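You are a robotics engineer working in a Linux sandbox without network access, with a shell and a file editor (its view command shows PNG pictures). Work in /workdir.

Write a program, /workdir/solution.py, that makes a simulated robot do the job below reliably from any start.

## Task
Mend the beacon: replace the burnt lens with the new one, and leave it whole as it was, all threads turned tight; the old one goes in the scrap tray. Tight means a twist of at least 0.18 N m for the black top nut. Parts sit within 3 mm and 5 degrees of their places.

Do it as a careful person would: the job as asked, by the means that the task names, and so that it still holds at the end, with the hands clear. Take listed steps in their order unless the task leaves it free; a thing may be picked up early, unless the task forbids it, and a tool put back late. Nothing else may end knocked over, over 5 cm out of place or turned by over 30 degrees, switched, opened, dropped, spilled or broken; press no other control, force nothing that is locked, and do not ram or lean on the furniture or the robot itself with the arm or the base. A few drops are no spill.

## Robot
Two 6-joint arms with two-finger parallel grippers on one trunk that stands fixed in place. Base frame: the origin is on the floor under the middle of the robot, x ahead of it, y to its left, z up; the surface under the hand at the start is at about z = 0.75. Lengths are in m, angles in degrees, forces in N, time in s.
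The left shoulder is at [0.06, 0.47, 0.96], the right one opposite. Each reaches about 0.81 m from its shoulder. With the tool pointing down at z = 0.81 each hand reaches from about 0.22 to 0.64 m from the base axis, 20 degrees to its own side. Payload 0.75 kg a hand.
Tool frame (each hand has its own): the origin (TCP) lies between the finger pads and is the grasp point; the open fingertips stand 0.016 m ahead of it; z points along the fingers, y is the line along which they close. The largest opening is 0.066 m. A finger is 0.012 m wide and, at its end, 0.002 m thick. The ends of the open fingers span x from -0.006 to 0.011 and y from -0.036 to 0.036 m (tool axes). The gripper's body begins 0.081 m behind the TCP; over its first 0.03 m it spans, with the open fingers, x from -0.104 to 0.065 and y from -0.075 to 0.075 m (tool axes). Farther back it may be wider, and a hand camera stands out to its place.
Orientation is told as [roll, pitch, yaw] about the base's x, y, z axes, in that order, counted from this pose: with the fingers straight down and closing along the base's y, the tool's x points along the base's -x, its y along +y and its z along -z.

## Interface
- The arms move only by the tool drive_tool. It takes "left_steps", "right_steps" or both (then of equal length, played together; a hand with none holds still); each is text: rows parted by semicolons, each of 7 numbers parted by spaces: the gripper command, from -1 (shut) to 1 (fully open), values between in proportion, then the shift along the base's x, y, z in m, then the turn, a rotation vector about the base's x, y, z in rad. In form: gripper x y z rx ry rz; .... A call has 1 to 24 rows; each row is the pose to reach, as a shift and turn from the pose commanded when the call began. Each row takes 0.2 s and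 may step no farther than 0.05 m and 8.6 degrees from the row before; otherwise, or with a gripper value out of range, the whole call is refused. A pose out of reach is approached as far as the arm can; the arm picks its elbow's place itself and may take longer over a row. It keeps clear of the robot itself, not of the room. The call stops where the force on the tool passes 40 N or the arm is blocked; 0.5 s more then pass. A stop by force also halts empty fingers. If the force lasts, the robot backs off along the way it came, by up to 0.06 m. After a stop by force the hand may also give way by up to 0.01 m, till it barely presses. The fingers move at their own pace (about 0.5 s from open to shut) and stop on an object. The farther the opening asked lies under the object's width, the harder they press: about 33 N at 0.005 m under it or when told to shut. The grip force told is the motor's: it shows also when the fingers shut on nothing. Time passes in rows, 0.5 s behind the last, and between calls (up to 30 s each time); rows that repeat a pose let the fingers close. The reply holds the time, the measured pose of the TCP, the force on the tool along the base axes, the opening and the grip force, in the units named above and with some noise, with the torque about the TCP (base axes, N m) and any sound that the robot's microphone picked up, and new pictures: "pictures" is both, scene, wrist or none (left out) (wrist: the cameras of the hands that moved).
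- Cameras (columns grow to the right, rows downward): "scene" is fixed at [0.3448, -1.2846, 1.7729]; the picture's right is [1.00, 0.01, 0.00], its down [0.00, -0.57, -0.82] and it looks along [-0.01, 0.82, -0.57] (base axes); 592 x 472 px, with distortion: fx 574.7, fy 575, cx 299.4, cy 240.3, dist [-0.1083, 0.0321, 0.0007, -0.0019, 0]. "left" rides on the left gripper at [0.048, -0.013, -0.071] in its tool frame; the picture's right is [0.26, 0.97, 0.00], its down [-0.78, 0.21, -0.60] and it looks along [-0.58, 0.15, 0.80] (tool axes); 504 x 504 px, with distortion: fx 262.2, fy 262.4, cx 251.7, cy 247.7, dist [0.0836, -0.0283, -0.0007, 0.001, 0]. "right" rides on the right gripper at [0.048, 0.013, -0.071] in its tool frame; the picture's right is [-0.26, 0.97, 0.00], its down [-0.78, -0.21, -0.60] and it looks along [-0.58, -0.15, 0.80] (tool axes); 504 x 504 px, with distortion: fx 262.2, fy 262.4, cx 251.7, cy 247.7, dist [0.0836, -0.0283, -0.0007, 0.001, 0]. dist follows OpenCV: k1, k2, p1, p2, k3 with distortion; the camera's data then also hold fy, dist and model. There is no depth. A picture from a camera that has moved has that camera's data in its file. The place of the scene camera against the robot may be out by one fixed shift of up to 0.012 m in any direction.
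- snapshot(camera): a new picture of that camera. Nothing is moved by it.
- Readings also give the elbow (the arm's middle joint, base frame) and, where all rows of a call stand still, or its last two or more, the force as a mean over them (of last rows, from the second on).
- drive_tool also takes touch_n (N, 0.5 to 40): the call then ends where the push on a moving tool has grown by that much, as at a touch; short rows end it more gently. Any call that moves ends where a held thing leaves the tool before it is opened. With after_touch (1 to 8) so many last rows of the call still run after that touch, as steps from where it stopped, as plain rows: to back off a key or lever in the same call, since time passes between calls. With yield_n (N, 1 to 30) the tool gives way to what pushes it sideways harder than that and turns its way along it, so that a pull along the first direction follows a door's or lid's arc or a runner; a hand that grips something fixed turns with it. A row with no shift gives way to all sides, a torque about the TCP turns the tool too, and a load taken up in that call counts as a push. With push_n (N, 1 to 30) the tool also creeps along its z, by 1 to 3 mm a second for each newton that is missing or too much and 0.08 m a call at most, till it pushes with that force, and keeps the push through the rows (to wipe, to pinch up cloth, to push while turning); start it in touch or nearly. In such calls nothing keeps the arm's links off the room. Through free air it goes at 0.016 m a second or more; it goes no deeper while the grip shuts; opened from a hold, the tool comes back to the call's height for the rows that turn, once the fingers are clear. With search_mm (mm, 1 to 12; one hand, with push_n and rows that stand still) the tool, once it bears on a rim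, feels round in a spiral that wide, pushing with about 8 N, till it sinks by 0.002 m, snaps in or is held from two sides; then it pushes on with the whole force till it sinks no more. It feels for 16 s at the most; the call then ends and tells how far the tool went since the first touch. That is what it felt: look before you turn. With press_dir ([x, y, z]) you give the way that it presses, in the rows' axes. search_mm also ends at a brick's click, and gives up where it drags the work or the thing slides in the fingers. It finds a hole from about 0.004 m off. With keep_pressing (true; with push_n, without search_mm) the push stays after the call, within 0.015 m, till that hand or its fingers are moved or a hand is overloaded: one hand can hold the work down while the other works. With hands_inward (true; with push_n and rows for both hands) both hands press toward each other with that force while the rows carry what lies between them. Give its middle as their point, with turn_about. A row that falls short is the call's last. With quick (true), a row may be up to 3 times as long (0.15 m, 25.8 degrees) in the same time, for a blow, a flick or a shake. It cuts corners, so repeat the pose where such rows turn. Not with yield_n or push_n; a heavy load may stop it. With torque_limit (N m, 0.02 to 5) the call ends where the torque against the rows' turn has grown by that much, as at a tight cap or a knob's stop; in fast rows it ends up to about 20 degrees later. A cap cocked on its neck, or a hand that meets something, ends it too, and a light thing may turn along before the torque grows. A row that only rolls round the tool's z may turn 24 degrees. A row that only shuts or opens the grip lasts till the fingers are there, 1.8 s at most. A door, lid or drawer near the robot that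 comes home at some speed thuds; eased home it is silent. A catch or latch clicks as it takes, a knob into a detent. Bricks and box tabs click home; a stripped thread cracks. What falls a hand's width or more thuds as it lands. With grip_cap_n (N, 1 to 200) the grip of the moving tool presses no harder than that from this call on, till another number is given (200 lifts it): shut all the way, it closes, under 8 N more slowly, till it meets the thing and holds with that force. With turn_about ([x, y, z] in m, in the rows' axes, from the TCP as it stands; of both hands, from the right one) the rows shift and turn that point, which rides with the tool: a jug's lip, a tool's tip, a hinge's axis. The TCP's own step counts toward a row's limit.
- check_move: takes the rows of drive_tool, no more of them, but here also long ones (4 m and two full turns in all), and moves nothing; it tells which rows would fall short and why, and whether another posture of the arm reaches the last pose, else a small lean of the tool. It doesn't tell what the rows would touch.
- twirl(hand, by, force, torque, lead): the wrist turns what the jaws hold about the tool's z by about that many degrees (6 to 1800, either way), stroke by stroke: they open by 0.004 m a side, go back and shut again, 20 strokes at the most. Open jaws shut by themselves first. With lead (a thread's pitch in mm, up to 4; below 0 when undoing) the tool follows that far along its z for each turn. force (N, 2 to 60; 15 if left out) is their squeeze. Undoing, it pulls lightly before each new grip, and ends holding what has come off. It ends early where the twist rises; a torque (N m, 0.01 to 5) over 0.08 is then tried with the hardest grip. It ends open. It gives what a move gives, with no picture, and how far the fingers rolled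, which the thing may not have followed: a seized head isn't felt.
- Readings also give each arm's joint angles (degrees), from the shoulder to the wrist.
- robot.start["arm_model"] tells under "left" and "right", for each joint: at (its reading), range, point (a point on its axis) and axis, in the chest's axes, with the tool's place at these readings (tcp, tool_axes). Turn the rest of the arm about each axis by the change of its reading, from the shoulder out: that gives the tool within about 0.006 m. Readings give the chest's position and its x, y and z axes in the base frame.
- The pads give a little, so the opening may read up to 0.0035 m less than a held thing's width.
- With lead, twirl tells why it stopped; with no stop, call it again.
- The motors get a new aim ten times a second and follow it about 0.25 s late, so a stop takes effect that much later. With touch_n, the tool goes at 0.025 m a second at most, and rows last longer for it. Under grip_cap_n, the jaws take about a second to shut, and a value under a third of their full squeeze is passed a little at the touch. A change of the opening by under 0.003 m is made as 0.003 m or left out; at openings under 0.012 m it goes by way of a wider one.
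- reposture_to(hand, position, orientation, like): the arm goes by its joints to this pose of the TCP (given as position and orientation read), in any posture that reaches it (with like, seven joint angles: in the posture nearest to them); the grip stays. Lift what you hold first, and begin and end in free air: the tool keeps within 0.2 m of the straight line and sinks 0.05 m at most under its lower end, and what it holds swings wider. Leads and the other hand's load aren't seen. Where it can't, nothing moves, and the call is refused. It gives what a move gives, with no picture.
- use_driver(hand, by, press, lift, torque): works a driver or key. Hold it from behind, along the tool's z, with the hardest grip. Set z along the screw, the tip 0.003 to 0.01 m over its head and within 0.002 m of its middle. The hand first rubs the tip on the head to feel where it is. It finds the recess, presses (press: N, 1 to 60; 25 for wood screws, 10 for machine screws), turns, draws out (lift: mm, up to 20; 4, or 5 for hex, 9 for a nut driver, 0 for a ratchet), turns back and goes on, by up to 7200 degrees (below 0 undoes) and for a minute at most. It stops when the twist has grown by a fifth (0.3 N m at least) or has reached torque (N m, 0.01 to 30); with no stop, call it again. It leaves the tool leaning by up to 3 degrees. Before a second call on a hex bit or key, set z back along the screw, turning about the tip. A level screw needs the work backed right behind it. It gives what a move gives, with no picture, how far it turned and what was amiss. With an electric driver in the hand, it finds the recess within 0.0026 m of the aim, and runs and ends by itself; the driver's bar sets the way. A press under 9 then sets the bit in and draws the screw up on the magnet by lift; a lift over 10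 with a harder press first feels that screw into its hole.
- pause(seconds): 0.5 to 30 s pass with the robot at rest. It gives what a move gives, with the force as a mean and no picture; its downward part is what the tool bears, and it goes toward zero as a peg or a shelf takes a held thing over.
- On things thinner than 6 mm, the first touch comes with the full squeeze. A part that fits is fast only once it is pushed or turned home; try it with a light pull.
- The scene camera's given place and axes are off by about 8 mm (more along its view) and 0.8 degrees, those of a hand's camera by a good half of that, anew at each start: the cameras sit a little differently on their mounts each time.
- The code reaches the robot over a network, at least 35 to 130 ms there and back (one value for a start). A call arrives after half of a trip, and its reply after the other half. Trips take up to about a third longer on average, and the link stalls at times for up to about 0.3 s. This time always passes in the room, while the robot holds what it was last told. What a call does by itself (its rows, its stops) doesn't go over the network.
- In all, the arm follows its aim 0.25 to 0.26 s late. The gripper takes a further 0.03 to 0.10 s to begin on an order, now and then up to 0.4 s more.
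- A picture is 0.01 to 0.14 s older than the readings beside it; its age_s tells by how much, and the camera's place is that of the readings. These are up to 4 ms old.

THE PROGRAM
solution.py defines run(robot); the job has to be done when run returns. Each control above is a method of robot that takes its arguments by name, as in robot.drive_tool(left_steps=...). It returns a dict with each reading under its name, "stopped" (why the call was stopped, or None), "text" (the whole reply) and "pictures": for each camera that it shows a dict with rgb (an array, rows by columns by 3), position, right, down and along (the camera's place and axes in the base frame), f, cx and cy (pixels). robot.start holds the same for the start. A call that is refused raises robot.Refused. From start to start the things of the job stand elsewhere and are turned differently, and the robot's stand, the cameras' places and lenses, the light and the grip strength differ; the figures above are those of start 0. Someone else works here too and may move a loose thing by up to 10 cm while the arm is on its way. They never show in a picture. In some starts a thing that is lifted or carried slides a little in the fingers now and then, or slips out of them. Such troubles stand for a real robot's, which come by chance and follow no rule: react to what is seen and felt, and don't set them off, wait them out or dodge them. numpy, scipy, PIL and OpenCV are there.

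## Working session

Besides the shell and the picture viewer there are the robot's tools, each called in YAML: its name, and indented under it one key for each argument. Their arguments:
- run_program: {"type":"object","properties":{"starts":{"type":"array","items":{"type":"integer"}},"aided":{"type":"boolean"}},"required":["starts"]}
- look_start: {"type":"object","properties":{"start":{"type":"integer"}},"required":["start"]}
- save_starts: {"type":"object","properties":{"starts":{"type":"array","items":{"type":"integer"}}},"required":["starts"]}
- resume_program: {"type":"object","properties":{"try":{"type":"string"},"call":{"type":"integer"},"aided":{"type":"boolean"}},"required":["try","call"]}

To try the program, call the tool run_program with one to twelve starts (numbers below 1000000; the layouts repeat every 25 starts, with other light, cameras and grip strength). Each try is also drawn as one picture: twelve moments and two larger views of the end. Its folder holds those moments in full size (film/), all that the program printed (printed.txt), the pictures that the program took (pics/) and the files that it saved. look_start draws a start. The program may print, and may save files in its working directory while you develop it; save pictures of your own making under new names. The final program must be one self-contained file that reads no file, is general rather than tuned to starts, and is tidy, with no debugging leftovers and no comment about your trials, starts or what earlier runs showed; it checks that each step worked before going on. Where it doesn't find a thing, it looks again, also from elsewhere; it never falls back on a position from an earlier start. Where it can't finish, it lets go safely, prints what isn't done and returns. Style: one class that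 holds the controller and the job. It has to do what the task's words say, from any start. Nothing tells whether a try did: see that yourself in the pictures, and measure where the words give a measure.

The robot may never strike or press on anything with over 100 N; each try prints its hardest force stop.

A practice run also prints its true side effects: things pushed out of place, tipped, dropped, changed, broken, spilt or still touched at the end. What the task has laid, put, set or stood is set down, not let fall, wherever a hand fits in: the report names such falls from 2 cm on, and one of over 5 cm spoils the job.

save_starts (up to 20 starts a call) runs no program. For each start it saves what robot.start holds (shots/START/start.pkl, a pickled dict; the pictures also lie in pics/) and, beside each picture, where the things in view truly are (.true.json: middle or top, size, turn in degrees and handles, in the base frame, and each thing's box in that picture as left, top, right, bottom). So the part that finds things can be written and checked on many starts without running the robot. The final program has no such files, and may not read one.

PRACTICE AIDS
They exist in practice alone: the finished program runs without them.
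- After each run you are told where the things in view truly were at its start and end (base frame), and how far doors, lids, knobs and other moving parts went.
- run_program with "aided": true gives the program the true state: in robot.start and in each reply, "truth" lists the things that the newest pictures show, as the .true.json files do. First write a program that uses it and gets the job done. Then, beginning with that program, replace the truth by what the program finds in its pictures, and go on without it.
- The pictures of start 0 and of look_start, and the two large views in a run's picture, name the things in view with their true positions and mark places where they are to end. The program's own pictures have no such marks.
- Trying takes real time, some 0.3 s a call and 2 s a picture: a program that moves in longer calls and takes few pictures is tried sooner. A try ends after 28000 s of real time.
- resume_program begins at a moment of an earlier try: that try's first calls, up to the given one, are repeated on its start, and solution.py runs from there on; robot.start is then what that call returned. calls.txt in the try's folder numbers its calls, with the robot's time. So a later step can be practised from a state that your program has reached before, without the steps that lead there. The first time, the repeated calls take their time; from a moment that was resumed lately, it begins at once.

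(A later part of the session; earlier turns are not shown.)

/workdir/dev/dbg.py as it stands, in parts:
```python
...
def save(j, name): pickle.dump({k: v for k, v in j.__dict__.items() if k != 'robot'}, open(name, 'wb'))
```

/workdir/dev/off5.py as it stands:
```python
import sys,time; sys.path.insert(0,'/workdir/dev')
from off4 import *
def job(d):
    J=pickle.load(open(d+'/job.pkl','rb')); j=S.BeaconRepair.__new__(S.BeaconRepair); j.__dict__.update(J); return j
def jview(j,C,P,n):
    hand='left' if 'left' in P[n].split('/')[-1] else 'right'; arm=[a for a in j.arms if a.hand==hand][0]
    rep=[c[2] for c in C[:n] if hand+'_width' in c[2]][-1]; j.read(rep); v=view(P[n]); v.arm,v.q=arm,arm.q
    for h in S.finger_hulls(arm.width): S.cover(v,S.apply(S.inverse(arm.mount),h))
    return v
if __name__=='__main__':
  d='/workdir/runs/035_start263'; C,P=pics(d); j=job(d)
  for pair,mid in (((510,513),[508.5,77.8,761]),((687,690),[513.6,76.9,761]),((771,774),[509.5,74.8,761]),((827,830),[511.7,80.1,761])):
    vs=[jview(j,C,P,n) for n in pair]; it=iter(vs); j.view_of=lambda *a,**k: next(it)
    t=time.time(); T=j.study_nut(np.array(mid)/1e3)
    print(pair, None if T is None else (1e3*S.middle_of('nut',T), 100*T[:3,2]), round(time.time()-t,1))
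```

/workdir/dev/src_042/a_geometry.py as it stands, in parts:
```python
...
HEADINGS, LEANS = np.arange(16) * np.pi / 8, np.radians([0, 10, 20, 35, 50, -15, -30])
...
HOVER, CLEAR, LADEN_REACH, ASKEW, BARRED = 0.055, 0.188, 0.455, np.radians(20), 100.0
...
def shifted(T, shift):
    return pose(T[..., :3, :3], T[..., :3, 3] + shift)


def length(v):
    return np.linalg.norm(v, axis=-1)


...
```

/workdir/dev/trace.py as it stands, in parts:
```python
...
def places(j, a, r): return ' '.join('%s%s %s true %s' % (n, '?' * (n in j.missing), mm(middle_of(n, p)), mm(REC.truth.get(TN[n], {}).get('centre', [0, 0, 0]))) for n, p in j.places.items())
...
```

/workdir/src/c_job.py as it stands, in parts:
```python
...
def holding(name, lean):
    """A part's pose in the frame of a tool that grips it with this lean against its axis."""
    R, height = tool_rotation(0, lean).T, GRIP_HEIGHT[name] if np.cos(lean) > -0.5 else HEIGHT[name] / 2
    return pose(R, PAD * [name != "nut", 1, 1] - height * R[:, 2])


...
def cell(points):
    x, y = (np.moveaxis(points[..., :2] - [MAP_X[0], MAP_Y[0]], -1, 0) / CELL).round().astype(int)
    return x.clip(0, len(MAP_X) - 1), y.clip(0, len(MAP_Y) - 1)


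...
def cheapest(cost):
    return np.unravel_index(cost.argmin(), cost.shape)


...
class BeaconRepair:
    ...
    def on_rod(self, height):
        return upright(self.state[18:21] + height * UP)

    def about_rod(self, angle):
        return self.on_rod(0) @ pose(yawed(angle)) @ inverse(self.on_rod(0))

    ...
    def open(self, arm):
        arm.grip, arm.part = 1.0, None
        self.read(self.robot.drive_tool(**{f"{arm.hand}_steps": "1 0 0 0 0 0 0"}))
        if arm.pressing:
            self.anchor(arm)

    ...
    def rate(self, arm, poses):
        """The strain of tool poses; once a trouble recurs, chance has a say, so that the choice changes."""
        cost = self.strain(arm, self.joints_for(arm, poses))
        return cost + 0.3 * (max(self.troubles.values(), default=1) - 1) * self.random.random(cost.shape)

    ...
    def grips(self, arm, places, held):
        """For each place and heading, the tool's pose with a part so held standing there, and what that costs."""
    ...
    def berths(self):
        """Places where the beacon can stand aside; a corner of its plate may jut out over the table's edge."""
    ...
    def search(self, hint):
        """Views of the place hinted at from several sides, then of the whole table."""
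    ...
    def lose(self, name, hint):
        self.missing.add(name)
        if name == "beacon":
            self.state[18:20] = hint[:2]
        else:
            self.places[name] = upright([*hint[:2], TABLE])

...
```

```bash
cd /workdir && cat > dev/diag312.py <<'EOF'
import sys; sys.path.insert(0,'/workdir/dev')
from off5 import *
import itertools, matplotlib
from PIL import Image
ims=[]
for n in (312,37,62,87):
    j=job(f'/workdir/runs/043_start{n}')
    print(n,'beacon',np.round(j.state[18:],3),'corner',j.corner,'missing',j.missing, 'tray', np.round(j.places['tray'][:3,3],3), None if j.dish is None else np.round(j.dish[:3,3],3))
    j.home=j.state[18:20].copy(); j.lose('new',j.home)
    targets,costs=j.berths()
    print('  spots',len(targets),'costs<BARRED',(costs<S.BARRED).sum(),'min',np.round(np.sort(costs)[:5],2), S.BARRED)
    origin=j.state[18:21]
    for arm,lean in itertools.product(j.arms,S.LEANS[:3]):
        T,c0=j.grips(arm,j.on_rod(0)[None],S.holding('beacon',lean))
        ways=(targets-origin)[:,None]
        ends=S.shifted(j.about_rod(0)@T,ways)
        c1=j.rate(arm,ends)+j.rate(arm,S.shifted(ends,0.06*S.UP))
        here,there=((S.length((at-arm.shoulder)[...,:2])-S.LADEN_REACH).clip(0) for at in (origin,targets))
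        drawn=np.minimum(8000*abs(there**2-here**2),60)
        tot=c0+c1+6*lean+10*S.length(ways)+(2*costs+drawn)[:,None]
        k=S.cheapest(tot)
        print('  ',arm.hand,round(lean,2),'take',round(c0.min(),1),'tot',round(tot.min(),1),'target',np.round(targets[k[0]],3),'c0',round(c0[0,k[1]],1),'c1',round(c1[k],1),'room',round(costs[k[0]],1),'drawn',round(drawn[k[0]],1))
    im=np.zeros(j.votes.shape+(3,),np.uint8); im[j.votes>0]=(200,200,200); im[j.votes<0]=(80,0,0)
    x,y=S.cell(targets); im[x,y]=np.where((costs<S.BARRED)[:,None],(0,160,0),(255,0,0))
    ims.append(im[::-1,::-1])
Image.fromarray(np.vstack(ims)).resize((ims[0].shape[1]*3,ims[0].shape[0]*4*3),0).save('v/map312.png')
EOF
sed -i 's/import itertools, matplotlib/import itertools/' dev/diag312.py; python dev/diag312.py; cat runs/042_start312/printed.txt
```

```text
312 beacon [0.4 0.2 0.8 0.1] corner (np.float64(0.20500000000000004), np.float64(0.4150000000000008)) missing {'new', 'tray'} tray [ 0.3 -0.   0.8] [0.6 0.3 0.8]
  spots 108 costs<BARRED 82 min [0. 0. 0. 0. 0.] 100.0
   left 0.0 take 0.9 tot 578.9 target [ 0.4 -0.1  0.8] c0 0.9 c1 514.5 room 0.1 drawn 60.0
   left 0.17 take 1.0 tot 580.0 target [ 0.4 -0.1  0.8] c0 1.0 c1 514.4 room 0.1 drawn 60.0
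   left 0.35 take 1.8 tot 273.5 target [ 0.3 -0.1  0.8] c0 1.9 c1 3.3 room 101.4 drawn 60.0
   right 0.0 take 620.1 tot 683.7 target [ 0.3 -0.2  0.8] c0 620.1 c1 0.0 room 0.0 drawn 60.0
   right 0.17 take 620.2 tot 684.9 target [ 0.3 -0.2  0.8] c0 620.2 c1 0.0 room 0.0 drawn 60.0
   right 0.35 take 620.9 tot 686.7 target [ 0.3 -0.2  0.8] c0 621.0 c1 0.0 room 0.0 drawn 60.0
37 beacon [0.4 0.2 0.8 0.1] corner (np.float64(0.20000000000000004), np.float64(0.4000000000000009)) missing {'new', 'tray'} tray [ 0.3 -0.   0.8] [0.5 0.3 0.8]
  spots 156 costs<BARRED 132 min [0. 0. 0. 0. 0.] 100.0
   left 0.0 take 0.9 tot 2.1 target [0.3 0.2 0.8] c0 0.9 c1 0.0 room 0.0 drawn 0.0
   left 0.17 take 1.0 tot 3.3 target [0.3 0.2 0.8] c0 1.0 c1 0.0 room 0.0 drawn 0.0
   left 0.35 take 1.8 tot 5.2 target [0.3 0.2 0.8] c0 1.8 c1 0.0 room 0.0 drawn 0.0
   right 0.0 take 620.5 tot 684.1 target [ 0.3 -0.2  0.8] c0 620.5 c1 0.0 room 0.0 drawn 60.0
   right 0.17 take 620.6 tot 685.2 target [ 0.3 -0.2  0.8] c0 620.6 c1 0.0 room 0.0 drawn 60.0
   right 0.35 take 621.4 tot 687.0 target [ 0.3 -0.2  0.8] c0 621.4 c1 0.0 room 0.0 drawn 60.0
62 beacon [0.4 0.2 0.8 0.1] corner (np.float64(0.20500000000000004), np.float64(0.4000000000000009)) missing {'new', 'tray'} tray [ 0.3 -0.   0.8] [0.5 0.3 0.8]
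  spots 148 costs<BARRED 120 min [0. 0. 0. 0. 0.] 100.0
   left 0.0 take 0.9 tot 2.1 target [0.3 0.2 0.8] c0 0.9 c1 0.0 room 0.0 drawn 0.0
   left 0.17 take 1.0 tot 3.3 target [0.3 0.2 0.8] c0 1.0 c1 0.0 room 0.0 drawn 0.0
   left 0.35 take 1.8 tot 5.2 target [0.3 0.2 0.8] c0 1.8 c1 0.0 room 0.0 drawn 0.0
   right 0.0 take 620.6 tot 684.2 target [ 0.4 -0.2  0.8] c0 620.6 c1 0.0 room 0.1 drawn 60.0
   right 0.17 take 620.7 tot 685.4 target [ 0.4 -0.2  0.8] c0 620.7 c1 0.0 room 0.1 drawn 60.0
   right 0.35 take 621.4 tot 687.2 target [0.3 0.1 0.8] c0 621.4 c1 0.4 room 0.9 drawn 60.0
87 beacon [0.4 0.2 0.8 0.1] corner (np.float64(0.20000000000000004), np.float64(0.4000000000000009)) missing {'new', 'tray'} tray [ 0.3 -0.   0.8] [0.5 0.3 0.8]
  spots 162 costs<BARRED 134 min [0. 0. 0. 0. 0.] 100.0
   left 0.0 take 0.9 tot 2.1 target [0.3 0.3 0.8] c0 0.9 c1 0.0 room 0.0 drawn 0.0
   left 0.17 take 1.0 tot 3.3 target [0.3 0.3 0.8] c0 1.0 c1 0.0 room 0.0 drawn 0.0
   left 0.35 take 1.8 tot 5.2 target [0.3 0.3 0.8] c0 1.8 c1 0.0 room 0.0 drawn 0.0
   right 0.0 take 620.2 tot 683.7 target [ 0.3 -0.2  0.8] c0 620.2 c1 0.0 room 0.0 drawn 60.0
   right 0.17 take 620.3 tot 684.9 target [ 0.3 -0.2  0.8] c0 620.3 c1 0.0 room 0.0 drawn 60.0
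   right 0.35 take 621.0 tot 686.7 target [0.2 0.1 0.8] c0 621.0 c1 0.1 room 0.9 drawn 60.0
Trouble: no grip serves to move the beacon.
Trouble: no grip serves to move the beacon.
Trouble: no grip serves to move the beacon.
Trouble: no grip serves to move the beacon.
Trouble: no grip serves to move the beacon.
Trouble: no grip serves to move the beacon.
Not done: the burnt lens isn't in the scrap tray; the new lens isn't in; the nut isn't drawn tight; the work isn't checked.
```

```bash
cd /workdir && sed -n 1,75p src/a_geometry.py
```

```text
"""Replaces the burnt lens of a stack beacon with the new one.

The hand cameras find the things by their colours and measure them by their edges. The arms' own errors are learnt
from the same pictures. Every part is then moved by one routine that picks the hand, the grip and the way.
"""
import itertools
from collections import Counter
from types import SimpleNamespace

import cv2
import numpy as np
from scipy import ndimage
from scipy.spatial.transform import Rotation

HANDS = ("left", "right")
JOINTS = [0, 1, 3, 4, 5, 6]
UP = np.array([0.0, 0.0, 1.0])
TOOL_DOWN = np.diag([-1.0, 1.0, -1.0])
OPEN, PAD, GAZE = 0.066, np.array([0.002, 0.0, 0.009]), np.array([-0.3, 0.0, 0.95])
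DEAD_BAND, SOFTNESS = np.radians([[0.30, 0.07, 0.51, 0.09, 0.11, 0.34], [0, 1.5, 1.5, 3.5, 2.8, 0]])
HEADINGS, LEANS = np.arange(16) * np.pi / 8, np.radians([0, 10, 20, 35, 50, -15, -30])
RIGHTING_LEANS = np.radians([70, 90, 110, 125, 140, 180, -160, -130, -110, -90, -70, -55, -40])
HOVER, CLEAR, LADEN_REACH, ASKEW, BARRED = 0.055, 0.188, 0.455, np.radians(20), 100.0

TABLE, PLATFORM_FRONT, PLATFORM_TOP, CELL = 0.75, 0.165, 0.92, 0.005
LAMP_BACK, LAMP_LOW, HOOK_BACK, HOOK_LOW, SHELF_BACK, SHELF_GAP = 0.35, 1.02, 0.18, 1.09, 0.26, 0.04
MAP_X, MAP_Y = np.arange(0.15, 0.8, CELL), np.arange(-0.65, 0.6, CELL)
CELLS = np.array(list(itertools.product(MAP_X, MAP_Y, [TABLE])))
LOOKOUTS = (0.24, 0.05, -0.4), (0.35, 0.0, 0.5), (0.55, 0.05, -0.5), (0.5, 0.25, 0.0), (0.33, 0.25, -0.8)

PLATE_HALF, PLATE_LOW, PLATE_TOP, FLANGE_R, SOCKET_TOP = 0.055, 0.002, 0.012, 0.030, 0.036
LENS_R, BAND, HOLE_R, ROD_R, ROD_TOP = 0.025, 0.003, 0.0037, 0.003, 0.166
NUT_R, NECK_R, NECK_H, PITCH, THREAD_TURNS = 0.0135, 0.009, 0.011, 0.001, 6.3
LIGHT_PRESS, GENTLY = {"push_n": 3, "press_dir": [0, 0, -1]}, {"pace": 0.008, "touch_n": 15}
TRAY_HALF, TRAY_FLOOR, DISH_FLARE = 0.06, 0.004, 0.38
HEIGHT = {"green": 0.032, "burnt": 0.032, "new": 0.032, "red": 0.032, "sounder": 0.024, "nut": 0.022,
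          "tray": 0.028, "dish": 0.042, "beacon": 0.1}
RADIUS = {**dict.fromkeys(HEIGHT, LENS_R), "nut": NUT_R, "tray": TRAY_HALF, "dish": 0.074}
GRIP_HEIGHT = {**dict.fromkeys(HEIGHT, 0.020), "sounder": 0.0145, "nut": 0.016, "beacon": 0.141}
TITLE = {name: name + " lens" * (name in ("green", "burnt", "new", "red")) for name in HEIGHT}
BROKEN, MENDED = (["green", lens, "red", "sounder", "nut"] for lens in ("burnt", "new"))

WOOD, GREEN, RED, ORANGE, BROWN, WHITE, GREY, BLACK, PLAIN = range(9)
PAINT = {"green": GREEN, "burnt": BROWN, "new": ORANGE, "red": RED, "sounder": WHITE, "nut": BLACK,
         "tray": RED, "dish": PLAIN, "beacon": GREEN}
DARK, BRIGHT, COOL, PALE, REDDER, ANY = range(6)


# ---- rigid motions; most of these also take arrays of poses

def pose(rotation=np.eye(3), position=(0, 0, 0)):
    out = np.zeros(np.broadcast_shapes(np.shape(rotation)[:-2], np.shape(position)[:-1]) + (4, 4))
    out[..., :3, :3], out[..., :3, 3], out[..., 3, 3] = rotation, position, 1
    return out


def turn(vector):
    return Rotation.from_rotvec(np.reshape(vector, (-1, 3))).as_matrix().reshape(np.shape(vector) + (3,))


def yawed(angle):
    return turn(np.multiply.outer(angle, UP))


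def pitched(angle):
    return turn(np.multiply.outer(angle, [0, 1, 0]))


def tool_rotation(heading, lean=0.0):
    """Fingers down, the camera looking toward heading; lean swings the fingertips that way."""
    return yawed(heading) @ pitched(-lean) @ TOOL_DOWN


def inverse(T):
    return np.linalg.inv(T)
```

View /workdir/v/map312.png

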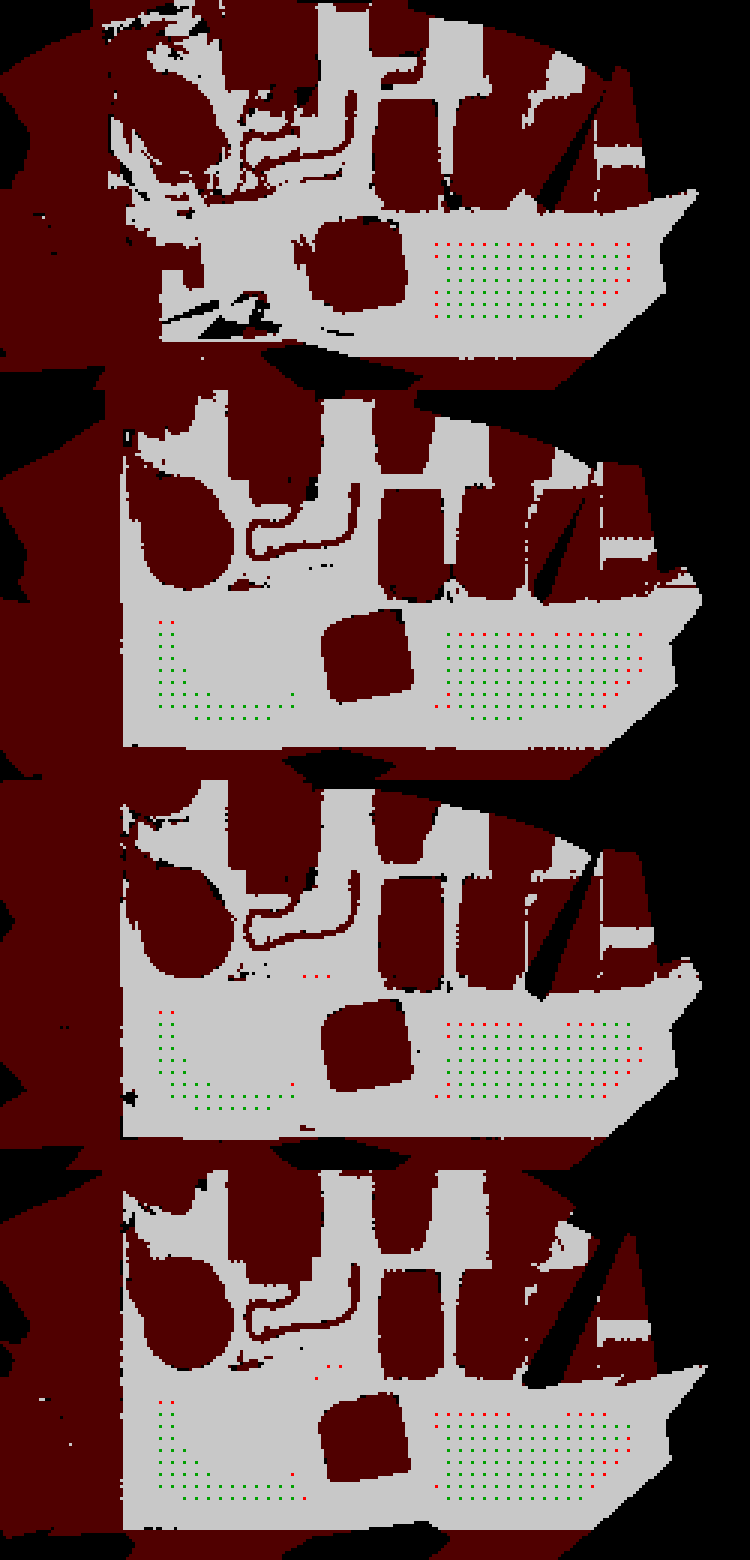

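```bash
cd /workdir && ls runs/043_start312/pics | head -40; cat runs/043_start312/dev.txt | head -40
```

```text
000_left.json
000_left.png
000_right.json
000_right.png
000_scene.json
000_scene.png
001_left.json
001_left.png
004_right.json
004_right.png
012_left.json
012_left.png
016_left.json
016_left.png
017_right.json
017_right.png
023_right.json
023_right.png
026_right.json
026_right.png
028_right.json
028_right.png
031_right.json
031_right.png
035_left.json
035_left.png
038_left.json
038_left.png
044_left.json
044_left.png
   0     0  survey()
   7    10   travel(left, [ 210  330 1070] h-57 l6) -> None miss [ 1.4  0.3  0.7  0.3  0.1 -0.2]
   9    18   travel(right, [ 210 -330 1070] h57 l6) -> None miss [-0.2  0.7 -2.2 -0.0  0.1  0.1]
  12    24   travel(left, [ 300  120 1080] h-6 l0) -> None miss [-0.3 -0.4 -0.1 -0.1 -0.1 -0.1]
  16    31   travel(left, [ 210  330 1070] h-57 l6) -> None miss [ 0.3  0.8 -1.6  0.0  0.3  0.1]
  17    36   travel(right, [ 300 -120 1080] h6 l0) -> None miss [ 0.2  0.0 -1.0  0.1  0.0 -0.3]
  18    36   find_beacon([..])
  18    36    . pic 18 beacon score 0.12 share 0.67 like 0.05 moved [ -2.3  -4.7 -14.0   5.8  -3.3  -0.8]
  18    36    . pic 14 beacon score 0.38 share 1.00 like 0.04 moved [-28.1 -23.2   5.6  -4.4   6.3  12.4]
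  18    36    . pic 14 detect beacon merit 0.89 score 0.92 [382.3 187.9 816.7] tilt 2
  18    36    learn(pic14, ) -> True B [374.1 195.9 769.9] yaw 10.0 true [390.0 182.0 780.0] -83.0 tilt 0
  19    43    travel(right, [332  70 971] h65 l34) -> None miss [ 0.7 -1.4 -1.3 -0.3  0.0  0.1]
  20    43    . pic 20 beacon score 0.40 share 1.00 like 0.68 moved [12.6 -3.4 -3.4 -3.5 -1.3 -2.7]
  20    43    . pic 20 detect beacon merit 0.93 score 0.96 [386.6 183.4 821.6] tilt 1
  20    43    learn(pic20, ) -> True B [386.9 187.7 776.0] yaw 7.0 true [390.0 182.0 780.0] -83.0 tilt 0
  21    47    travel(right, [307  99 990] h41 l29) -> None miss [ 0.7 -0.8 -0.7  0.0  0.0  0.1]
  22    47    . pic 22 beacon score 0.94 share 1.00 like 0.97 moved [ 0.3 -1.2 -2.0 -0.5  0.2 -0.3]
  22    47    . pic 22 detect beacon merit 0.92 score 0.95 [386.8 186.4 825.4] tilt 0
  22    47    learn(pic22, ) -> True B [386.0 187.3 775.4] yaw 6.9 true [390.0 182.0 780.0] -83.0 tilt 0
  23    53    travel(right, [393  48 970] h87 l37) -> None miss [-1.5 -0.6 -1.8 -0.2  0.3  0.1]
  24    53    . pic 24 beacon score 0.91 share 0.99 like 0.96 moved [-0.6  2.4  1.9  0.3  0.4 -0.0]
  24    53    . pic 24 detect beacon merit 0.87 score 0.91 [385.5 189.4 827.3] tilt 0
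  24    53    learn(pic24, ) -> True B [387.1 188.2 774.3] yaw 6.8 true [390.0 182.0 780.0] -83.0 tilt 0
  25    59    travel(right, [ 210 -330 1070] h57 l6) -> None miss [ 1.1  0.4 -0.4 -0.3  0.2 -0.0]
  26    63    travel(left, [ 235  269 1010] h-24 l34) -> None miss [ 0.2  1.8 -2.8  0.6  0.2  0.3]
  27    63    . pic 27 beacon score 0.17 share 1.00 like 0.04 moved [-11.6  12.3   8.2  -1.2  -1.8   0.7]
  28    69    travel(left, [ 305  178 1004] h17 l17) -> None miss [ 0.3  0.0 -1.0 -0.0  0.1  0.2]
  29    69    . pic 29 beacon score 0.21 share 1.00 like 0.04 moved [ 15.4  -6.4 -17.9  -0.4  -0.5  -1.1]
  32    82    travel(left, [254 348 962] h-46 l49) -> None miss [-0.4 -0.7 -0.2  0.1 -0.1 -0.4]
  33    82    . pic 33 beacon score 0.33 share 1.00 like 0.05 moved [-9.2 23.9 11.1  1.8 -0.3 -3.4]
  33    82   . pic 1 detect dish merit 0.86 score 1.00 [564.5 311.0 780.0] tilt 7
  33    82   . pic 20 detect dish merit 0.65 score 0.83 [541.4 291.9 767.3] tilt 0
  33    82   . pic 27 detect dish merit 0.70 score 0.95 [564.9 265.1 798.5] tilt 6
  33    82   . pic 4 detect tray merit 0.87 score 1.00 [346.6  -7.7 759.2] tilt 1
  33    82   . pic 10 detect tray merit 0.91 score 1.00 [383.6  -6.7 739.8] tilt 6
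  33    82   . pic 13 detect tray merit 0.85 score 1.00 [379.7  -8.1 750.2] tilt 5
  33    82   . pic 14 detect tray merit 0.95 score 1.00 [353.8   3.7 754.1] tilt 0
  33    82   . pic 18 detect tray merit 0.87 score 1.00 [347.6  -5.4 758.3] tilt 1
  33    82   . pic 27 detect tray merit 0.91 score 1.00 [364.0 -31.9 765.3] tilt 5
  33    82   . pic 33 detect tray merit 0.64 score 0.73 [332.1  28.0 740.0] tilt 10
```

```bash
cd /workdir && cat dev/off4.py; sed -n 1,200p src/b_vision.py
```

```text
import sys,glob,json,pickle,re,numpy as np,cv2
sys.path.insert(0,'/workdir'); import solution as S
np.set_printoptions(precision=1,suppress=True,linewidth=200)
def pics(d):
    C=pickle.load(open(d+'/calls.pkl','rb')); sn=[i+1 for i,c in enumerate(C) if c[0]=='snapshot']
    fs=sorted([f for f in glob.glob(d+'/pics/*.json') if not f.split('/')[-1].startswith('000')],key=lambda f:int(f.split('/')[-1].split('_')[0]))
    assert len(fs)==len(sn),(len(fs),len(sn)); return C,dict(zip(sn,fs))
def view(f):
    p=json.load(open(f)); p['rgb']=cv2.imread(f[:-5]+'.png')[...,::-1]; return S.make_view(p)
def cases(d):
    L=open(d+'/dev.txt').read().split('\n'); part=None
    for l in L:
        m=re.search(r'pick\((\w+), (\w+), \[.*?\] h\S+ l(\d+), \[.*?\] h\S+ l(\d+)',l)
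        if m: hand,lean,up=m.group(1),int(m.group(4)),int(m.group(3))<8
        m=re.search(r'shut\(\w+, (\w+), 25\) -> True',l)
        if m: part=m.group(1)
        if 'lower(' in l and abs(float(l.split('-> ')[1].split()[0]))<0.008 or 'slipped' in l: part=None
        m=re.search(r'\. pic (\d+) (\w+) score (\S+)',l)
        if m and m.group(2)==part and up and lean in (0,10,20,35): yield int(m.group(1)),hand,part,lean,float(m.group(3))
if __name__=='__main__':
  for d in sys.argv[1:]:
    C,P=pics(d); J=pickle.load(open(d+'/job.pkl','rb'))
    for n,hand,part,lean,old in cases(d):
        if old>0.6: continue
        arm=[a for a in J['arms'] if a.hand==hand][0]; v=view(P[n]); w=[c[2][hand+'_width'] for c in C[:n] if hand+'_width' in c[2]][-1]
        for h in S.finger_hulls(w): S.cover(v,S.apply(S.inverse(arm.mount),h))
        held=S.holding(part,np.radians(lean)); f=S.follow(v,part,S.inverse(arm.mount)@held,S.SLIDES@arm.mount[:3,:3])
        print(d[-11:],n,part,lean,'old %.2f new %.2f'%(old,f.score),'moved',1e3*((arm.mount@f.T)[:3,3]-held[:3,3]))
# ---- pictures

def make_view(picture):
    u, _, vt = np.linalg.svd(np.array([picture[k] for k in ("right", "down", "along")], float).T)
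    image = cv2.GaussianBlur(np.asarray(picture["rgb"], np.float32), (0, 0), 0.7)
    return SimpleNamespace(T=pose(u @ vt, picture["position"]), f=np.array([picture["f"], picture["fy"]]),
                           centre=np.array([picture["cx"], picture["cy"]]), dist=np.array(picture["dist"], float),
                           image=image, masks=colour_masks(image), blind=np.zeros(image.shape[:2], bool))


def colour_masks(image):
    """Which pixels may be of each colour, judged against the table's wood so that the light doesn't matter."""
    r, g, b = np.moveaxis(image, -1, 0)
    warm = (r > 1.3 * b) & (r < 2.6 * b) & (g > 1.1 * b) & (r > 1.05 * g) & (r < 1.7 * g) & (g > 50)
    wood = np.median(image[warm], 0) if warm.mean() > 0.01 else np.array([200, 160, 115])
    r, g, b = np.moveaxis(np.log((image + 6) / (wood + 6)), -1, 0)
    red, yellow, light = r - g, g - b, (r + g + b) / 3
    neutral = (abs(red + 0.24) < 0.15) & (abs(yellow + 0.34) < 0.16)
    sooty = (abs(red + 0.1) < 0.3) & (yellow < 0.2) & (light < -0.85)
    return np.array([(abs(red) < 0.09) & (abs(yellow) < 0.12) & (light > -0.8),
                     (red < -0.35) & (yellow > -0.05),
                     (red > 0.3) & (yellow < np.where(red > 0.55, 0.3, 0.13)),
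                     (red > 0.12) & (red < 0.55) & (yellow > 0.14) & (light > -1.15),
                     (red > 0.1) & (red < np.where(light < -1.2, 0.6, 0.36)) & (yellow < 0.3) & (light < -0.65),
                     neutral & (light > -0.55),
                     neutral & (light > -0.85) & (light < 0.05),
                     sooty | (red < 0) & (yellow < -0.15) & (light < -0.6),
                     sooty | (red < 0) & (red > -0.45) & (yellow < -0.15)])


def to_pixels(view, points):
    """Pixels of points given in the camera's frame."""
    a, b = np.moveaxis((points[..., :2] / np.maximum(points[..., 2:], 1e-3)).clip(-1.8, 1.8), -1, 0)
    k1, k2, p1, p2, k3 = view.dist
    r2 = np.minimum(a * a + b * b, 2.2)
    g = 1 + r2 * (k1 + r2 * (k2 + r2 * k3))
    return np.stack([a * g + 2 * p1 * a * b + p2 * (r2 + 2 * a * a),
                     b * g + 2 * p2 * a * b + p1 * (r2 + 2 * b * b)], -1) * view.f + view.centre


def colours(view, pixels):
    flat = pixels.reshape(len(pixels), -1, 2).astype(np.float32)
    out = cv2.remap(view.image, flat[..., 0], flat[..., 1], cv2.INTER_LINEAR, borderMode=cv2.BORDER_REPLICATE)
    return out.reshape(*pixels.shape[:-1], 3)


def marked(mask, pixels):
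    x, y = np.moveaxis(pixels.round().astype(int), -1, 0)
    return mask[y.clip(0, mask.shape[0] - 1), x.clip(0, mask.shape[1] - 1)]


def in_sight(view, pixels):
    return ((pixels > 4) & (pixels < np.array(view.blind.shape[::-1]) - 5)).all(-1) & ~marked(view.blind, pixels)


def cover(view, points):
    """Marks the hull of these points (camera frame) as hiding what lies behind."""
    mask = np.zeros(view.blind.shape, np.uint8)
    cv2.fillConvexPoly(mask, cv2.convexHull(to_pixels(view, points).round().astype(np.int32)), 1)
    view.blind |= cv2.dilate(mask, np.ones((7, 7), np.uint8)) > 0


# ---- what the things look like; each stands on its own frame's origin

def seat_height(stack):
    return SOCKET_TOP + sum(HEIGHT[name] for name in stack)


def skin(name, stack):
    """Patches of a thing's surface, each as points, their normals and its colour."""
    def wall(r, middle, colour):
        out = np.vstack([ring(20)] * 2)
        return r * out + np.repeat([middle - 0.004, middle + 0.004], 20)[:, None] * UP, out, colour

    def ends(r, low, high, colour):
        points = np.vstack([k * r * ring(8) + z * UP for z in (low, high) for k in (0.5, 0.8)])
        return points, np.repeat([-UP, UP], 16, 0), colour

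    if name == "beacon":
        plate = 0.046 * ring(20) + PLATE_TOP * UP, unit(ring(20) + 0.6 * UP), GREY
        return [plate] + [wall(LENS_R, seat_height(stack[:i]) + HEIGHT[part] / 2, PAINT[part])
                          for i, part in enumerate(stack) if part in ("green", "new", "red")]
    if name == "tray":
        points = grid(*[np.linspace(-0.052, 0.052, 5)] * 2, [HEIGHT[name] / 2])
        return [(points, 0 * points + UP, RED)]
    if name == "nut":
        parts = wall(NUT_R, 0.0165, BLACK), wall(NECK_R, 0.0055, BLACK), ends(NUT_R, NECK_H, HEIGHT[name], BLACK)
        return [(np.vstack([p[0] for p in parts]), np.vstack([p[1] for p in parts]), BLACK)]
    if name in ("sounder", "dish"):
        return [ends(RADIUS[name], 0, HEIGHT[name], PAINT[name])]
    return [wall(LENS_R, HEIGHT[name] / 2, PAINT[name]), ends(LENS_R, 0, HEIGHT[name], PLAIN)]


def likeness(view, name, stack, poses):
    """How well the colours agree with the thing at each pose (thing to camera), with other colours around it."""
    halo = 1.3 * np.hypot(RADIUS[name] * (1.4 if name == "tray" else 1), HEIGHT[name] / 2) * ring(16)
    pixels = to_pixels(view, apply(poses, HEIGHT[name] / 2 * UP)[:, None] + halo)
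    counts = [(in_sight(view, pixels), ~marked(view.masks[PAINT[name]], pixels))]
    for points, normals, colour in skin(name, stack):
        points = apply(poses, points)
        facing = (normals @ np.swapaxes(poses[:, :3, :3], 1, 2) * unit(points)).sum(-1)
        pixels = to_pixels(view, points)
        seen = in_sight(view, pixels) & (facing < (-0.5 if colour in (BLACK, PLAIN) else -0.2))
        counts.append((seen, marked(view.masks[colour], pixels)))
    return np.min([((seen & right).sum(1) + 0.6) / (seen.sum(1) + 1) for seen, right in counts], 0)


def attitudes(name, step=20):
    """The ways a thing may stand or lie on the table."""
    if name in ("beacon", "tray", "dish"):
        return yawed(np.radians(np.arange(0, 90, 90 if name == "dish" else 15)))
    if name != "nut":
        return np.concatenate([[np.eye(3)], yawed(np.radians(np.arange(0, 180, step))) @ pitched(np.pi / 2)])
    on_head, on_neck = np.pi / 2, np.arctan2(NECK_H, NUT_R - NECK_R)
    lying = [yawed(np.radians(np.arange(0, 360, step))) @ pitched(tilt) for tilt in (on_head, on_neck)]
    return np.concatenate([pitched(np.array([0, np.pi])), *lying])


# Outlines are rows of point (3), tangent (3), outward direction (3) and the kind of contrast there.

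def edge(points, tangent, outward, kind):
    out = np.empty((len(points), 10))
    out[:, :3], out[:, 3:6], out[:, 6:9], out[:, 9] = points, tangent, outward, kind
    return out


def circle(r, z, kind, n=48):
    return edge(r * ring(n) + z * UP, np.cross(UP, ring(n)), ring(n), kind)


def facing_side(rows, eye):
    return (unit(eye - rows[:, :3]) * rows[:, 6:9]).sum(1)


def near_rim(r, z, eye, outward, kind):
    rows = circle(r, z, kind)
    rows = rows[facing_side(rows, eye) > 0.08]
    rows[:, 6:9] = outward * UP
    return rows


def far_rim(r, z, eye, kind):
    rows = circle(r, z, kind)
    return rows[facing_side(rows, eye) < -0.05]


def flanks(r, low, high, eye, kind, n=6):
    reach = np.hypot(*eye[:2])
    a = np.repeat(np.arctan2(eye[1], eye[0]) + np.array([-1, 1]) * np.arccos(r / max(reach, r)), n)
    out = np.c_[np.cos(a), np.sin(a), 0 * a]
    rows = edge(r * out + np.tile(np.linspace(low, high, n), 2)[:, None] * UP, UP, out, kind)
    return rows if reach > 1.1 * r else rows[:0]


def square(half, low, high, eye, kind):
    sides = []
    for out in ring(4):
        along = np.cross(UP, out)
        points = half * (out + np.linspace(-0.84, 0.84, 16)[:, None] * along)
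        sides.append(edge(points + (low if eye @ out > half else high) * UP, along, out, kind))
    return np.vstack(sides)


def drum(r, low, high, eye, kind, band=0.0):
    """A cylinder's silhouette; of one with black ends, the edges of its coloured wall where that shows."""
    rows = [flanks(r, low + 0.003, high - 0.003, eye, ANY if band else kind, 4)] * bool(length(eye[:2]) > abs(eye[2]))
    for z, outward in ((low, -1), (high, 1)):
        face_shows = (eye[2] - z) * outward > 0
        if face_shows:
            rows += [far_rim(r, z, eye, kind)] + [circle(HOLE_R, z, ANY, 12)] * bool(r == LENS_R and length(eye) < 0.2)
        if band or not face_shows:
            rows.append(near_rim(r, z - outward * band, eye, outward, BRIGHT if band else kind))
    return np.vstack(rows)


def unhidden(edges, eye, cylinders, behind=0):
    """The edge points with none of the cylinders (radius, low, high) before them or, if asked, behind them."""
    p = edges[:, :3]
    d = eye - p
    dz = np.where(abs(d[:, 2]) < 1e-9, 1e-9, d[:, 2])
    nearest = -(p[:, :2] * d[:, :2]).sum(1) / ((d[:, :2] ** 2).sum(1) + 1e-12)
    free = np.ones(len(p), bool)
    for r, low, high in cylinders:
        a, b = (low + 3e-4 - p[:, 2]) / dz, (high - 3e-4 - p[:, 2]) / dz
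        first, last = np.maximum(np.minimum(a, b), -behind), np.minimum(np.maximum(a, b), 1)
        passes = length(p[:, :2] + np.clip(nearest, first, last)[:, None] * d[:, :2])
        own = (abs(length(p[:, :2]) - r) < 1e-3) & (p[:, 2] > low - 1e-3) & (p[:, 2] < high + 1e-3)
        free &= (last <= first) | (passes > np.where(own, r - 2e-4, r + 1e-3))
    return edges[free]


def outline(name, stack, eye):
    """The edges that a thing shows to an eye at this place in its own frame."""
    top = HEIGHT[name]
    if name == "tray":
        return square(TRAY_HALF, 0, top, eye, REDDER)
    if name == "dish":
        return circle(RADIUS[name], top, COOL)
    if name == "nut":
        solids = (NUT_R, NECK_H, top), (NECK_R, 0, NECK_H)
```

```bash
cd /workdir && sed -n 200,350p src/b_vision.py; python - <<'EOF'
from PIL import Image
import glob
fs=['runs/043_start312/pics/'+f for f in ('001_left.png','016_left.png','035_left.png','038_left.png','044_left.png','028_right.png')]
W=Image.new('RGB',(504*3,504*2))
for i,f in enumerate(fs): W.paste(Image.open(f),(504*(i%3),504*(i//3)))
W.save('v/p312.png')
EOF
```

```text
        solids = (NUT_R, NECK_H, top), (NECK_R, 0, NECK_H)
        return unhidden(np.vstack([drum(*solid, eye, DARK) for solid in solids]), eye, solids, behind=1)
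    if name == "sounder":
        return drum(LENS_R, 0, top, eye, PALE)
    if name != "beacon":
        return drum(LENS_R, 0, top, eye, DARK, band=0 if name == "burnt" else BAND)
    top = seat_height(stack[:4])
    edges = [square(PLATE_HALF, PLATE_LOW, PLATE_TOP, eye, COOL), circle(FLANGE_R, PLATE_TOP, DARK),
             flanks(LENS_R, SOCKET_TOP + 0.004, top - 0.004, eye, ANY, 10)]
    if "sounder" in stack:
        edges += [far_rim(LENS_R, top, eye, PALE), near_rim(LENS_R, top - HEIGHT["sounder"], eye, -1, BRIGHT)]
    else:
        edges += [far_rim(LENS_R, top, eye, DARK), near_rim(LENS_R, top - BAND, eye, 1, BRIGHT)]
    cap = (NUT_R, top + NECK_H, ROD_TOP + 0.018) if "nut" in stack else (ROD_R, top, ROD_TOP)
    return unhidden(np.vstack(edges), eye, [(LENS_R, PLATE_TOP, top), cap])


def finger_outline(width):
    """The straight edges that both fingers show to their hand's camera, in the tool frame."""
    lines = (((-0.00155, 0.0, 0.016), (-0.364, 0.101, -1), np.linspace(0.002, 0.060, 20), (-1, -1, 0)),
             ((-0.00155, 0.0, 0.016), (1, 0, 0), np.linspace(0.002, 0.0077, 6), (0, -1, 1)),
             ((0.00816, 0.00203, 0.016), (0.203, 0.430, -1), np.linspace(0.003, 0.036, 14), (1, 1, 1)))
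    return np.vstack([edge((start + steps[:, None] * along + [0, width / 2, 0]) * side, along * side, out * side, DARK)
                      for side in np.array([[1, 1, 1], [1, -1, 1]]) for start, along, steps, out in lines])


def finger_hulls(width):
    corners = np.array([(-0.002, 0, 0.016), (0.0085, 0, 0.016), (0.0085, 0.002, 0.016), (-0.026, 0.007, -0.052),
                        (0.021, 0.006, -0.045), (0.021, 0.03, -0.042), (-0.026, 0.03, -0.052)]) + [0, width / 2, 0]
    return corners, corners * [1, -1, 1]


# ---- fitting outlines to a picture

def project(view, T, edges):
    """Pixels and outward normals of edges; T leads from their frame to the camera's."""
    at, ahead, outside = (to_pixels(view, apply(T, edges[:, :3] + 1e-4 * d)) for d in (0, edges[:, 3:6], edges[:, 6:9]))
    normals = unit((ahead - at)[:, ::-1] * [1, -1])
    return at, normals * np.sign(((outside - at) * normals).sum(1))[:, None]


def contrast(inside, outside, kind):
    a, b = inside.mean(-1), outside.mean(-1)
    level, step = (a + b) / 2 + 25, inside - outside
    tint = inside / (a[..., None] + 25) - outside / (b[..., None] + 25)
    return np.choose(kind.astype(int), [(b - a) / level, (a - b) / level, tint[..., 2] - tint[..., 0],
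                                        step[..., 2] / level, 0.5 * (tint[..., 0] - tint[..., 1]),
                                        np.sqrt((step ** 2).mean(-1)) / level])


def find_edges(view, at, normals, kind, reach):
    """How far along each normal the matching edge lies, and how clear it is."""
    s = np.arange(-reach - 2, reach + 2.01, 0.5)
    line = at[:, None] + s[:, None] * normals[:, None]
    across = (normals[:, ::-1] * [1, -1])[:, None]
    profile = sum(colours(view, line + k * across) for k in (-1, 0, 1)) / 3
    g, s = contrast(profile[:, :-4], profile[:, 4:], kind[:, None]), s[2:-2]
    peaks = np.zeros_like(g)
    peaks[:, 1:-1] = np.where((g[:, 1:-1] >= g[:, :-2]) & (g[:, 1:-1] > g[:, 2:]), g[:, 1:-1], 0)
    best = np.argmax(np.minimum(peaks, 0.25 + 0.1 * peaks) * np.exp(-0.5 * (s / reach) ** 2), 1)
    rows = np.arange(len(at))
    near = profile[rows[:, None], (best[:, None] + np.arange(-3, 8)).clip(0, profile.shape[1] - 1)]
    step = near[:, -1] - near[:, 0]
    share = (((near - near[:, :1]) * step[:, None]).sum(-1) / ((step ** 2).sum(-1)[:, None] + 1e-6)).clip(0, 1)
    return s[best] + 2.75 - 0.5 * share.sum(1), peaks[rows, best]


def fit(view, edges_from, T, spread, reaches=(10, 8, 5, 3, 2, 2)):
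    """Moves the pose T (thing to camera), within spread, till the outline lies on the picture's edges."""
    x, prior = np.zeros(6), np.diag(np.asarray(spread, float) ** -2)
    for reach in reaches:
        now = T @ nudge(x)
        edges = edges_from(inverse(now)[:3, 3])
        at, normals = project(view, now, edges)
        seen = in_sight(view, at)
        if seen.sum() < 12:
            return SimpleNamespace(T=T, score=0.0, share=0.0)
        edges, at, normals = edges[seen], at[seen], normals[seen]
        offset, clear = find_edges(view, at, normals, edges[:, 9], reach)
        found, trust = at + offset[:, None] * normals, np.clip(clear / 0.12, 0, 1) * (clear > 0.03)
        miss, J = jacobian(lambda x: ((to_pixels(view, apply(T @ nudge(x), edges[:, :3])) - found) * normals).sum(1), x)
        step = np.zeros(6)
        for i in range(6):
            weight = 4 * trust / (1 + ((miss + J @ step) / max(0.6, reach * 0.6 ** (i + 1))) ** 2) ** 2
            information = J.T @ (J * weight[:, None])
            step = -np.linalg.solve(information + prior, J.T @ (weight * miss) + prior @ x)
        x = x + step
    good = (abs(miss + J @ step) < 1.2) & (trust > 0.3)
    return SimpleNamespace(T=T @ nudge(x), score=good.mean(), share=seen.mean(), edges=edges, good=good,
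                           covariance=np.linalg.inv(information + prior))


def best_shift(view, T, edges, shifts):
    """Of the shifts (camera frame), the one that lays the edges best on the picture."""
    normals = 2.0 * project(view, T, edges)[1][:, None]
    at = to_pixels(view, apply(T, edges[:, :3])[:, None] + shifts)
    merit = contrast(colours(view, at - normals), colours(view, at + normals), edges[:, 9:]).clip(-0.1, 0.3)
    return shifts[np.where(in_sight(view, at), merit, 0.05).mean(0).argmax()]


def measure(view, name, stack, T, span, tilt=0.1):
    """Fits a thing that shows within span pixels of where the pose T (thing to camera) has it."""
    edges = outline(name, stack, inverse(T)[:3, 3])
    middle = apply(T, edges[:, :3].mean(0))
    steps = np.arange(-span, span + 1, 2.0) * middle[2] / view.f[0]
    flat = grid(steps, steps, [0])
    seen = middle + best_shift(view, T, edges, np.vstack([(middle + flat) * k - middle for k in (0.93, 1, 1.07)]))
    T = pose(turn(np.cross(unit(middle), unit(seen)))) @ shifted(T, unit(middle) * (length(seen) - length(middle)))
    spread = [0.02] * 3 + [tilt, tilt, 0.15 if name in ("beacon", "tray") else 1e-4]
    return fit(view, lambda eye: outline(name, stack, eye), T, spread, (8, 6, 4, 3, 2, 2))


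def follow(view, name, T, slides):
    """Fits a held part, which is where it was unless it fits plainly better nearby or after one of the slides."""
    best = fit(view, lambda eye: outline(name, [], eye), T, [0.003] * 3 + [0.05, 0.05, 1e-4], (4, 3, 2, 2))
    near = measure(view, name, [], T, 16)
    best = near if near.score > best.score + 0.08 else best
    if best.score > 0.75:
        return best
    far = measure(view, name, [], shifted(T, best_shift(view, T, outline(name, [], inverse(T)[:3, 3]), slides)), 6)
    return far if far.score > best.score + 0.15 else best


def detect(view, name, stack, to_camera, spots):
    """The best fit of a thing at any of these spots on the table, or None."""
    middle = HEIGHT[name] / 2 * UP
    spots = spots + middle
    pixels = to_pixels(view, apply(to_camera, spots))
    painted = view.masks[[patch[2] for patch in skin(name, stack)]].any(0)
    painted = ndimage.maximum_filter(painted, 31 if name == "beacon" else 5)
    spots = spots[in_sight(view, pixels) & marked(painted, pixels)]
    if not len(spots):
        return None
    poses = np.array([to_camera @ pose(R, spots - R @ middle) for R in attitudes(name)])
    merit, fits = np.array([likeness(view, name, stack, T) for T in poses]), []
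    for _ in range(4):
        near = length(spots - spots[merit.max(0).argmax()]) < 0.025
        local = np.where(near, merit, 0)
        for i in np.argsort(-local.max(1))[:6]:
            if local[i].max() > max(0.5, local.max() - 0.25):
                fits.append(measure(view, name, stack, poses[i, local[i].argmax()], 6, tilt=0.15))
        merit[:, near] = 0
    for found in fits:
        height = apply(inverse(to_camera) @ found.T, middle)[2] - TABLE - middle[2]
        found.merit = found.score * likeness(view, name, stack, found.T[None])[0] * (found.share > 0.6) \
            * (-0.045 < height < 0.07)
    return max((found for found in fits if found.merit > 0.45), key=lambda found: found.merit, default=None)
```

View /workdir/v/p312.png

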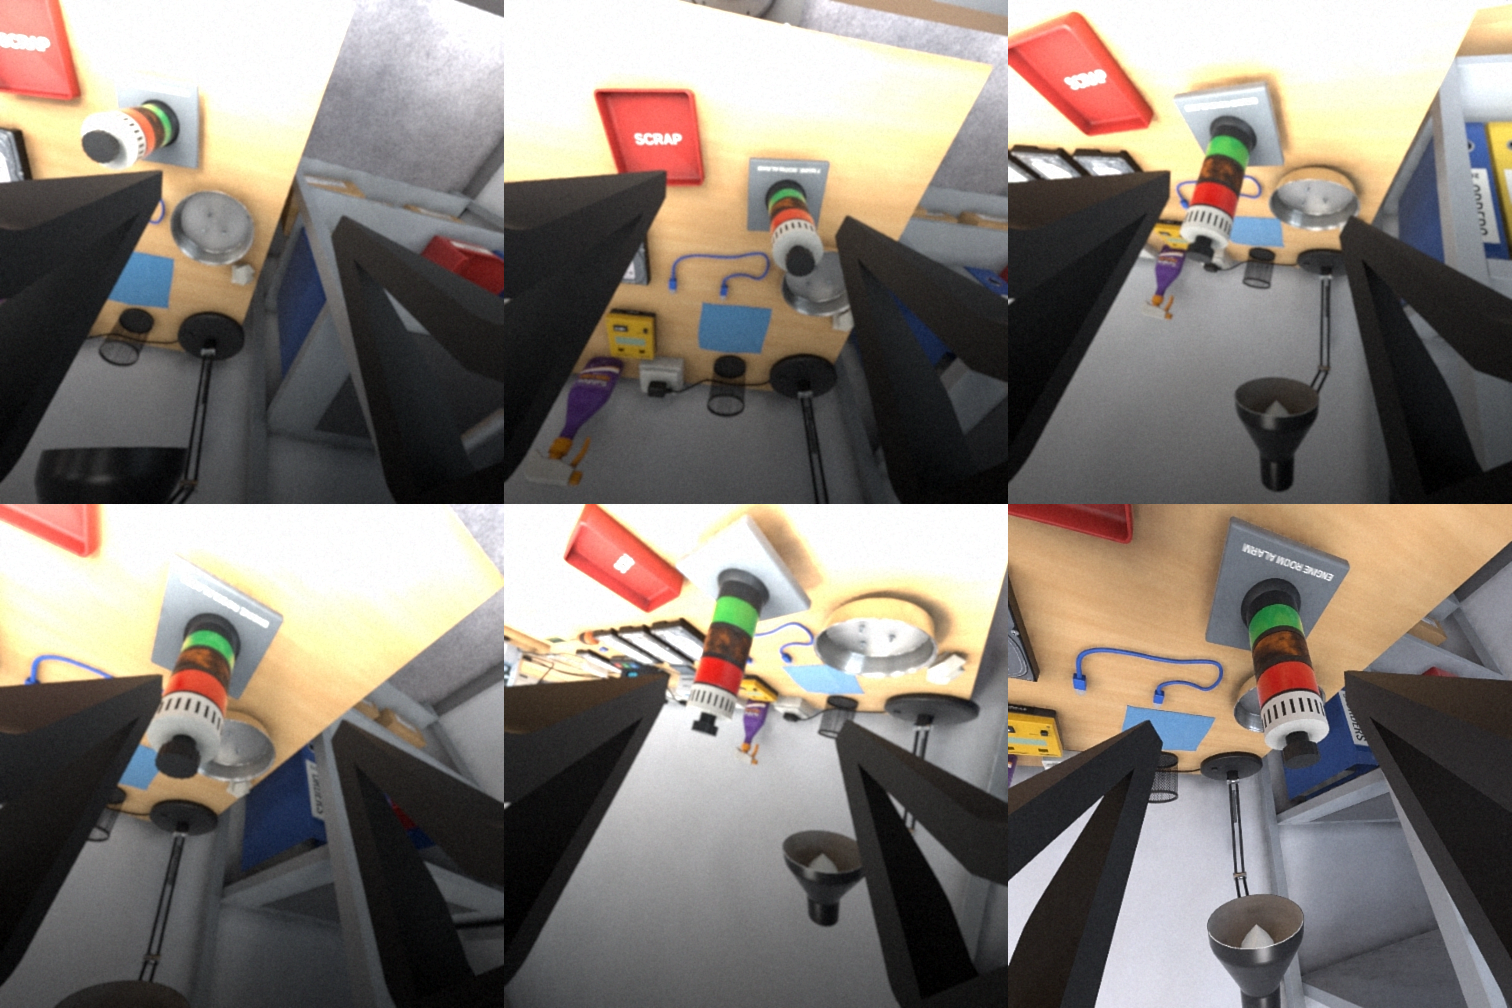

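```bash
cd /workdir && cat > dev/shade.py <<'EOF'
import glob,re,numpy as np,cv2
from collections import defaultdict
seen={}
for f in sorted(glob.glob('runs/*_start*/pics/000_left.png')+glob.glob('runs/*_start*/pics/000_right.png')):
    n=int(re.search(r'start(\d+)',f).group(1)); seen[(n,f.split('_')[-1][:-4])]=f
print(len(seen))
rows=[]
for (n,h),f in seen.items():
    im=cv2.imread(f)[...,::-1].astype(float)
    white=(im.min(-1)>235).mean(); clip=(im[...,0]>250).mean(); gclip=(im[...,1]>250).mean()
    rows.append((gclip,white,clip,n,h,f))
rows.sort(reverse=True)
for r in rows[:25]: print('%.3f %.3f %.3f'%r[:3],r[3:])
print(np.percentile([r[0] for r in rows],[50,75,90,95,99]))
EOF
python dev/shade.py; ls shots | wc -l; ls shots | tr '\n' ' '
```

```text
212
0.167 0.151 0.207 (312, 'left', 'runs/043_start312/pics/000_left.png')
0.093 0.102 0.193 (2, 'left', 'runs/022_start2/pics/000_left.png')
0.057 0.082 0.206 (26, 'left', 'runs/026_start26/pics/000_left.png')
0.013 0.010 0.107 (62, 'left', 'runs/043_start62/pics/000_left.png')
0.012 0.046 0.106 (267, 'left', 'runs/030_start267/pics/000_left.png')
0.011 0.047 0.234 (218, 'right', 'runs/029_start218/pics/000_right.png')
0.009 0.019 0.215 (62, 'right', 'runs/043_start62/pics/000_right.png')
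0.008 0.019 0.206 (207, 'right', 'runs/027_start207/pics/000_right.png')
0.006 0.010 0.151 (305, 'right', 'runs/037_start305/pics/000_right.png')
0.005 0.027 0.081 (15, 'left', 'runs/034_start15/pics/000_left.png')
0.005 0.037 0.003 (114, 'left', 'runs/021_start114/pics/000_left.png')
0.005 0.040 0.173 (209, 'right', 'runs/028_start209/pics/000_right.png')
0.005 0.005 0.127 (215, 'right', 'runs/029_start215/pics/000_right.png')
0.003 0.013 0.031 (301, 'right', 'runs/037_start301/pics/000_right.png')
0.002 0.002 0.001 (16, 'right', 'runs/036_start16/pics/000_right.png')
0.002 0.003 0.031 (304, 'right', 'runs/037_start304/pics/000_right.png')
0.002 0.005 0.004 (237, 'right', 'runs/033_start237/pics/000_right.png')
0.001 0.005 0.026 (208, 'left', 'runs/027_start208/pics/000_left.png')
0.001 0.003 0.000 (15, 'right', 'runs/034_start15/pics/000_right.png')
0.001 0.001 0.002 (12, 'left', 'runs/036_start12/pics/000_left.png')
0.001 0.011 0.053 (3, 'left', 'runs/036_start3/pics/000_left.png')
0.000 0.003 0.001 (321, 'right', 'runs/042_start321/pics/000_right.png')
0.000 0.001 0.003 (316, 'right', 'runs/042_start316/pics/000_right.png')
0.000 0.001 0.002 (330, 'left', 'runs/042_start330/pics/000_left.png')
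0.000 0.001 0.006 (23, 'right', 'runs/034_start23/pics/000_right.png')
[0.00000000e+00 3.54308390e-05 4.72411187e-04 4.76111741e-03
 5.23401282e-02]
25
0 1 10 11 12 13 14 15 16 17 18 19 2 20 21 22 23 24 3 4 5 6 7 8 9 
```

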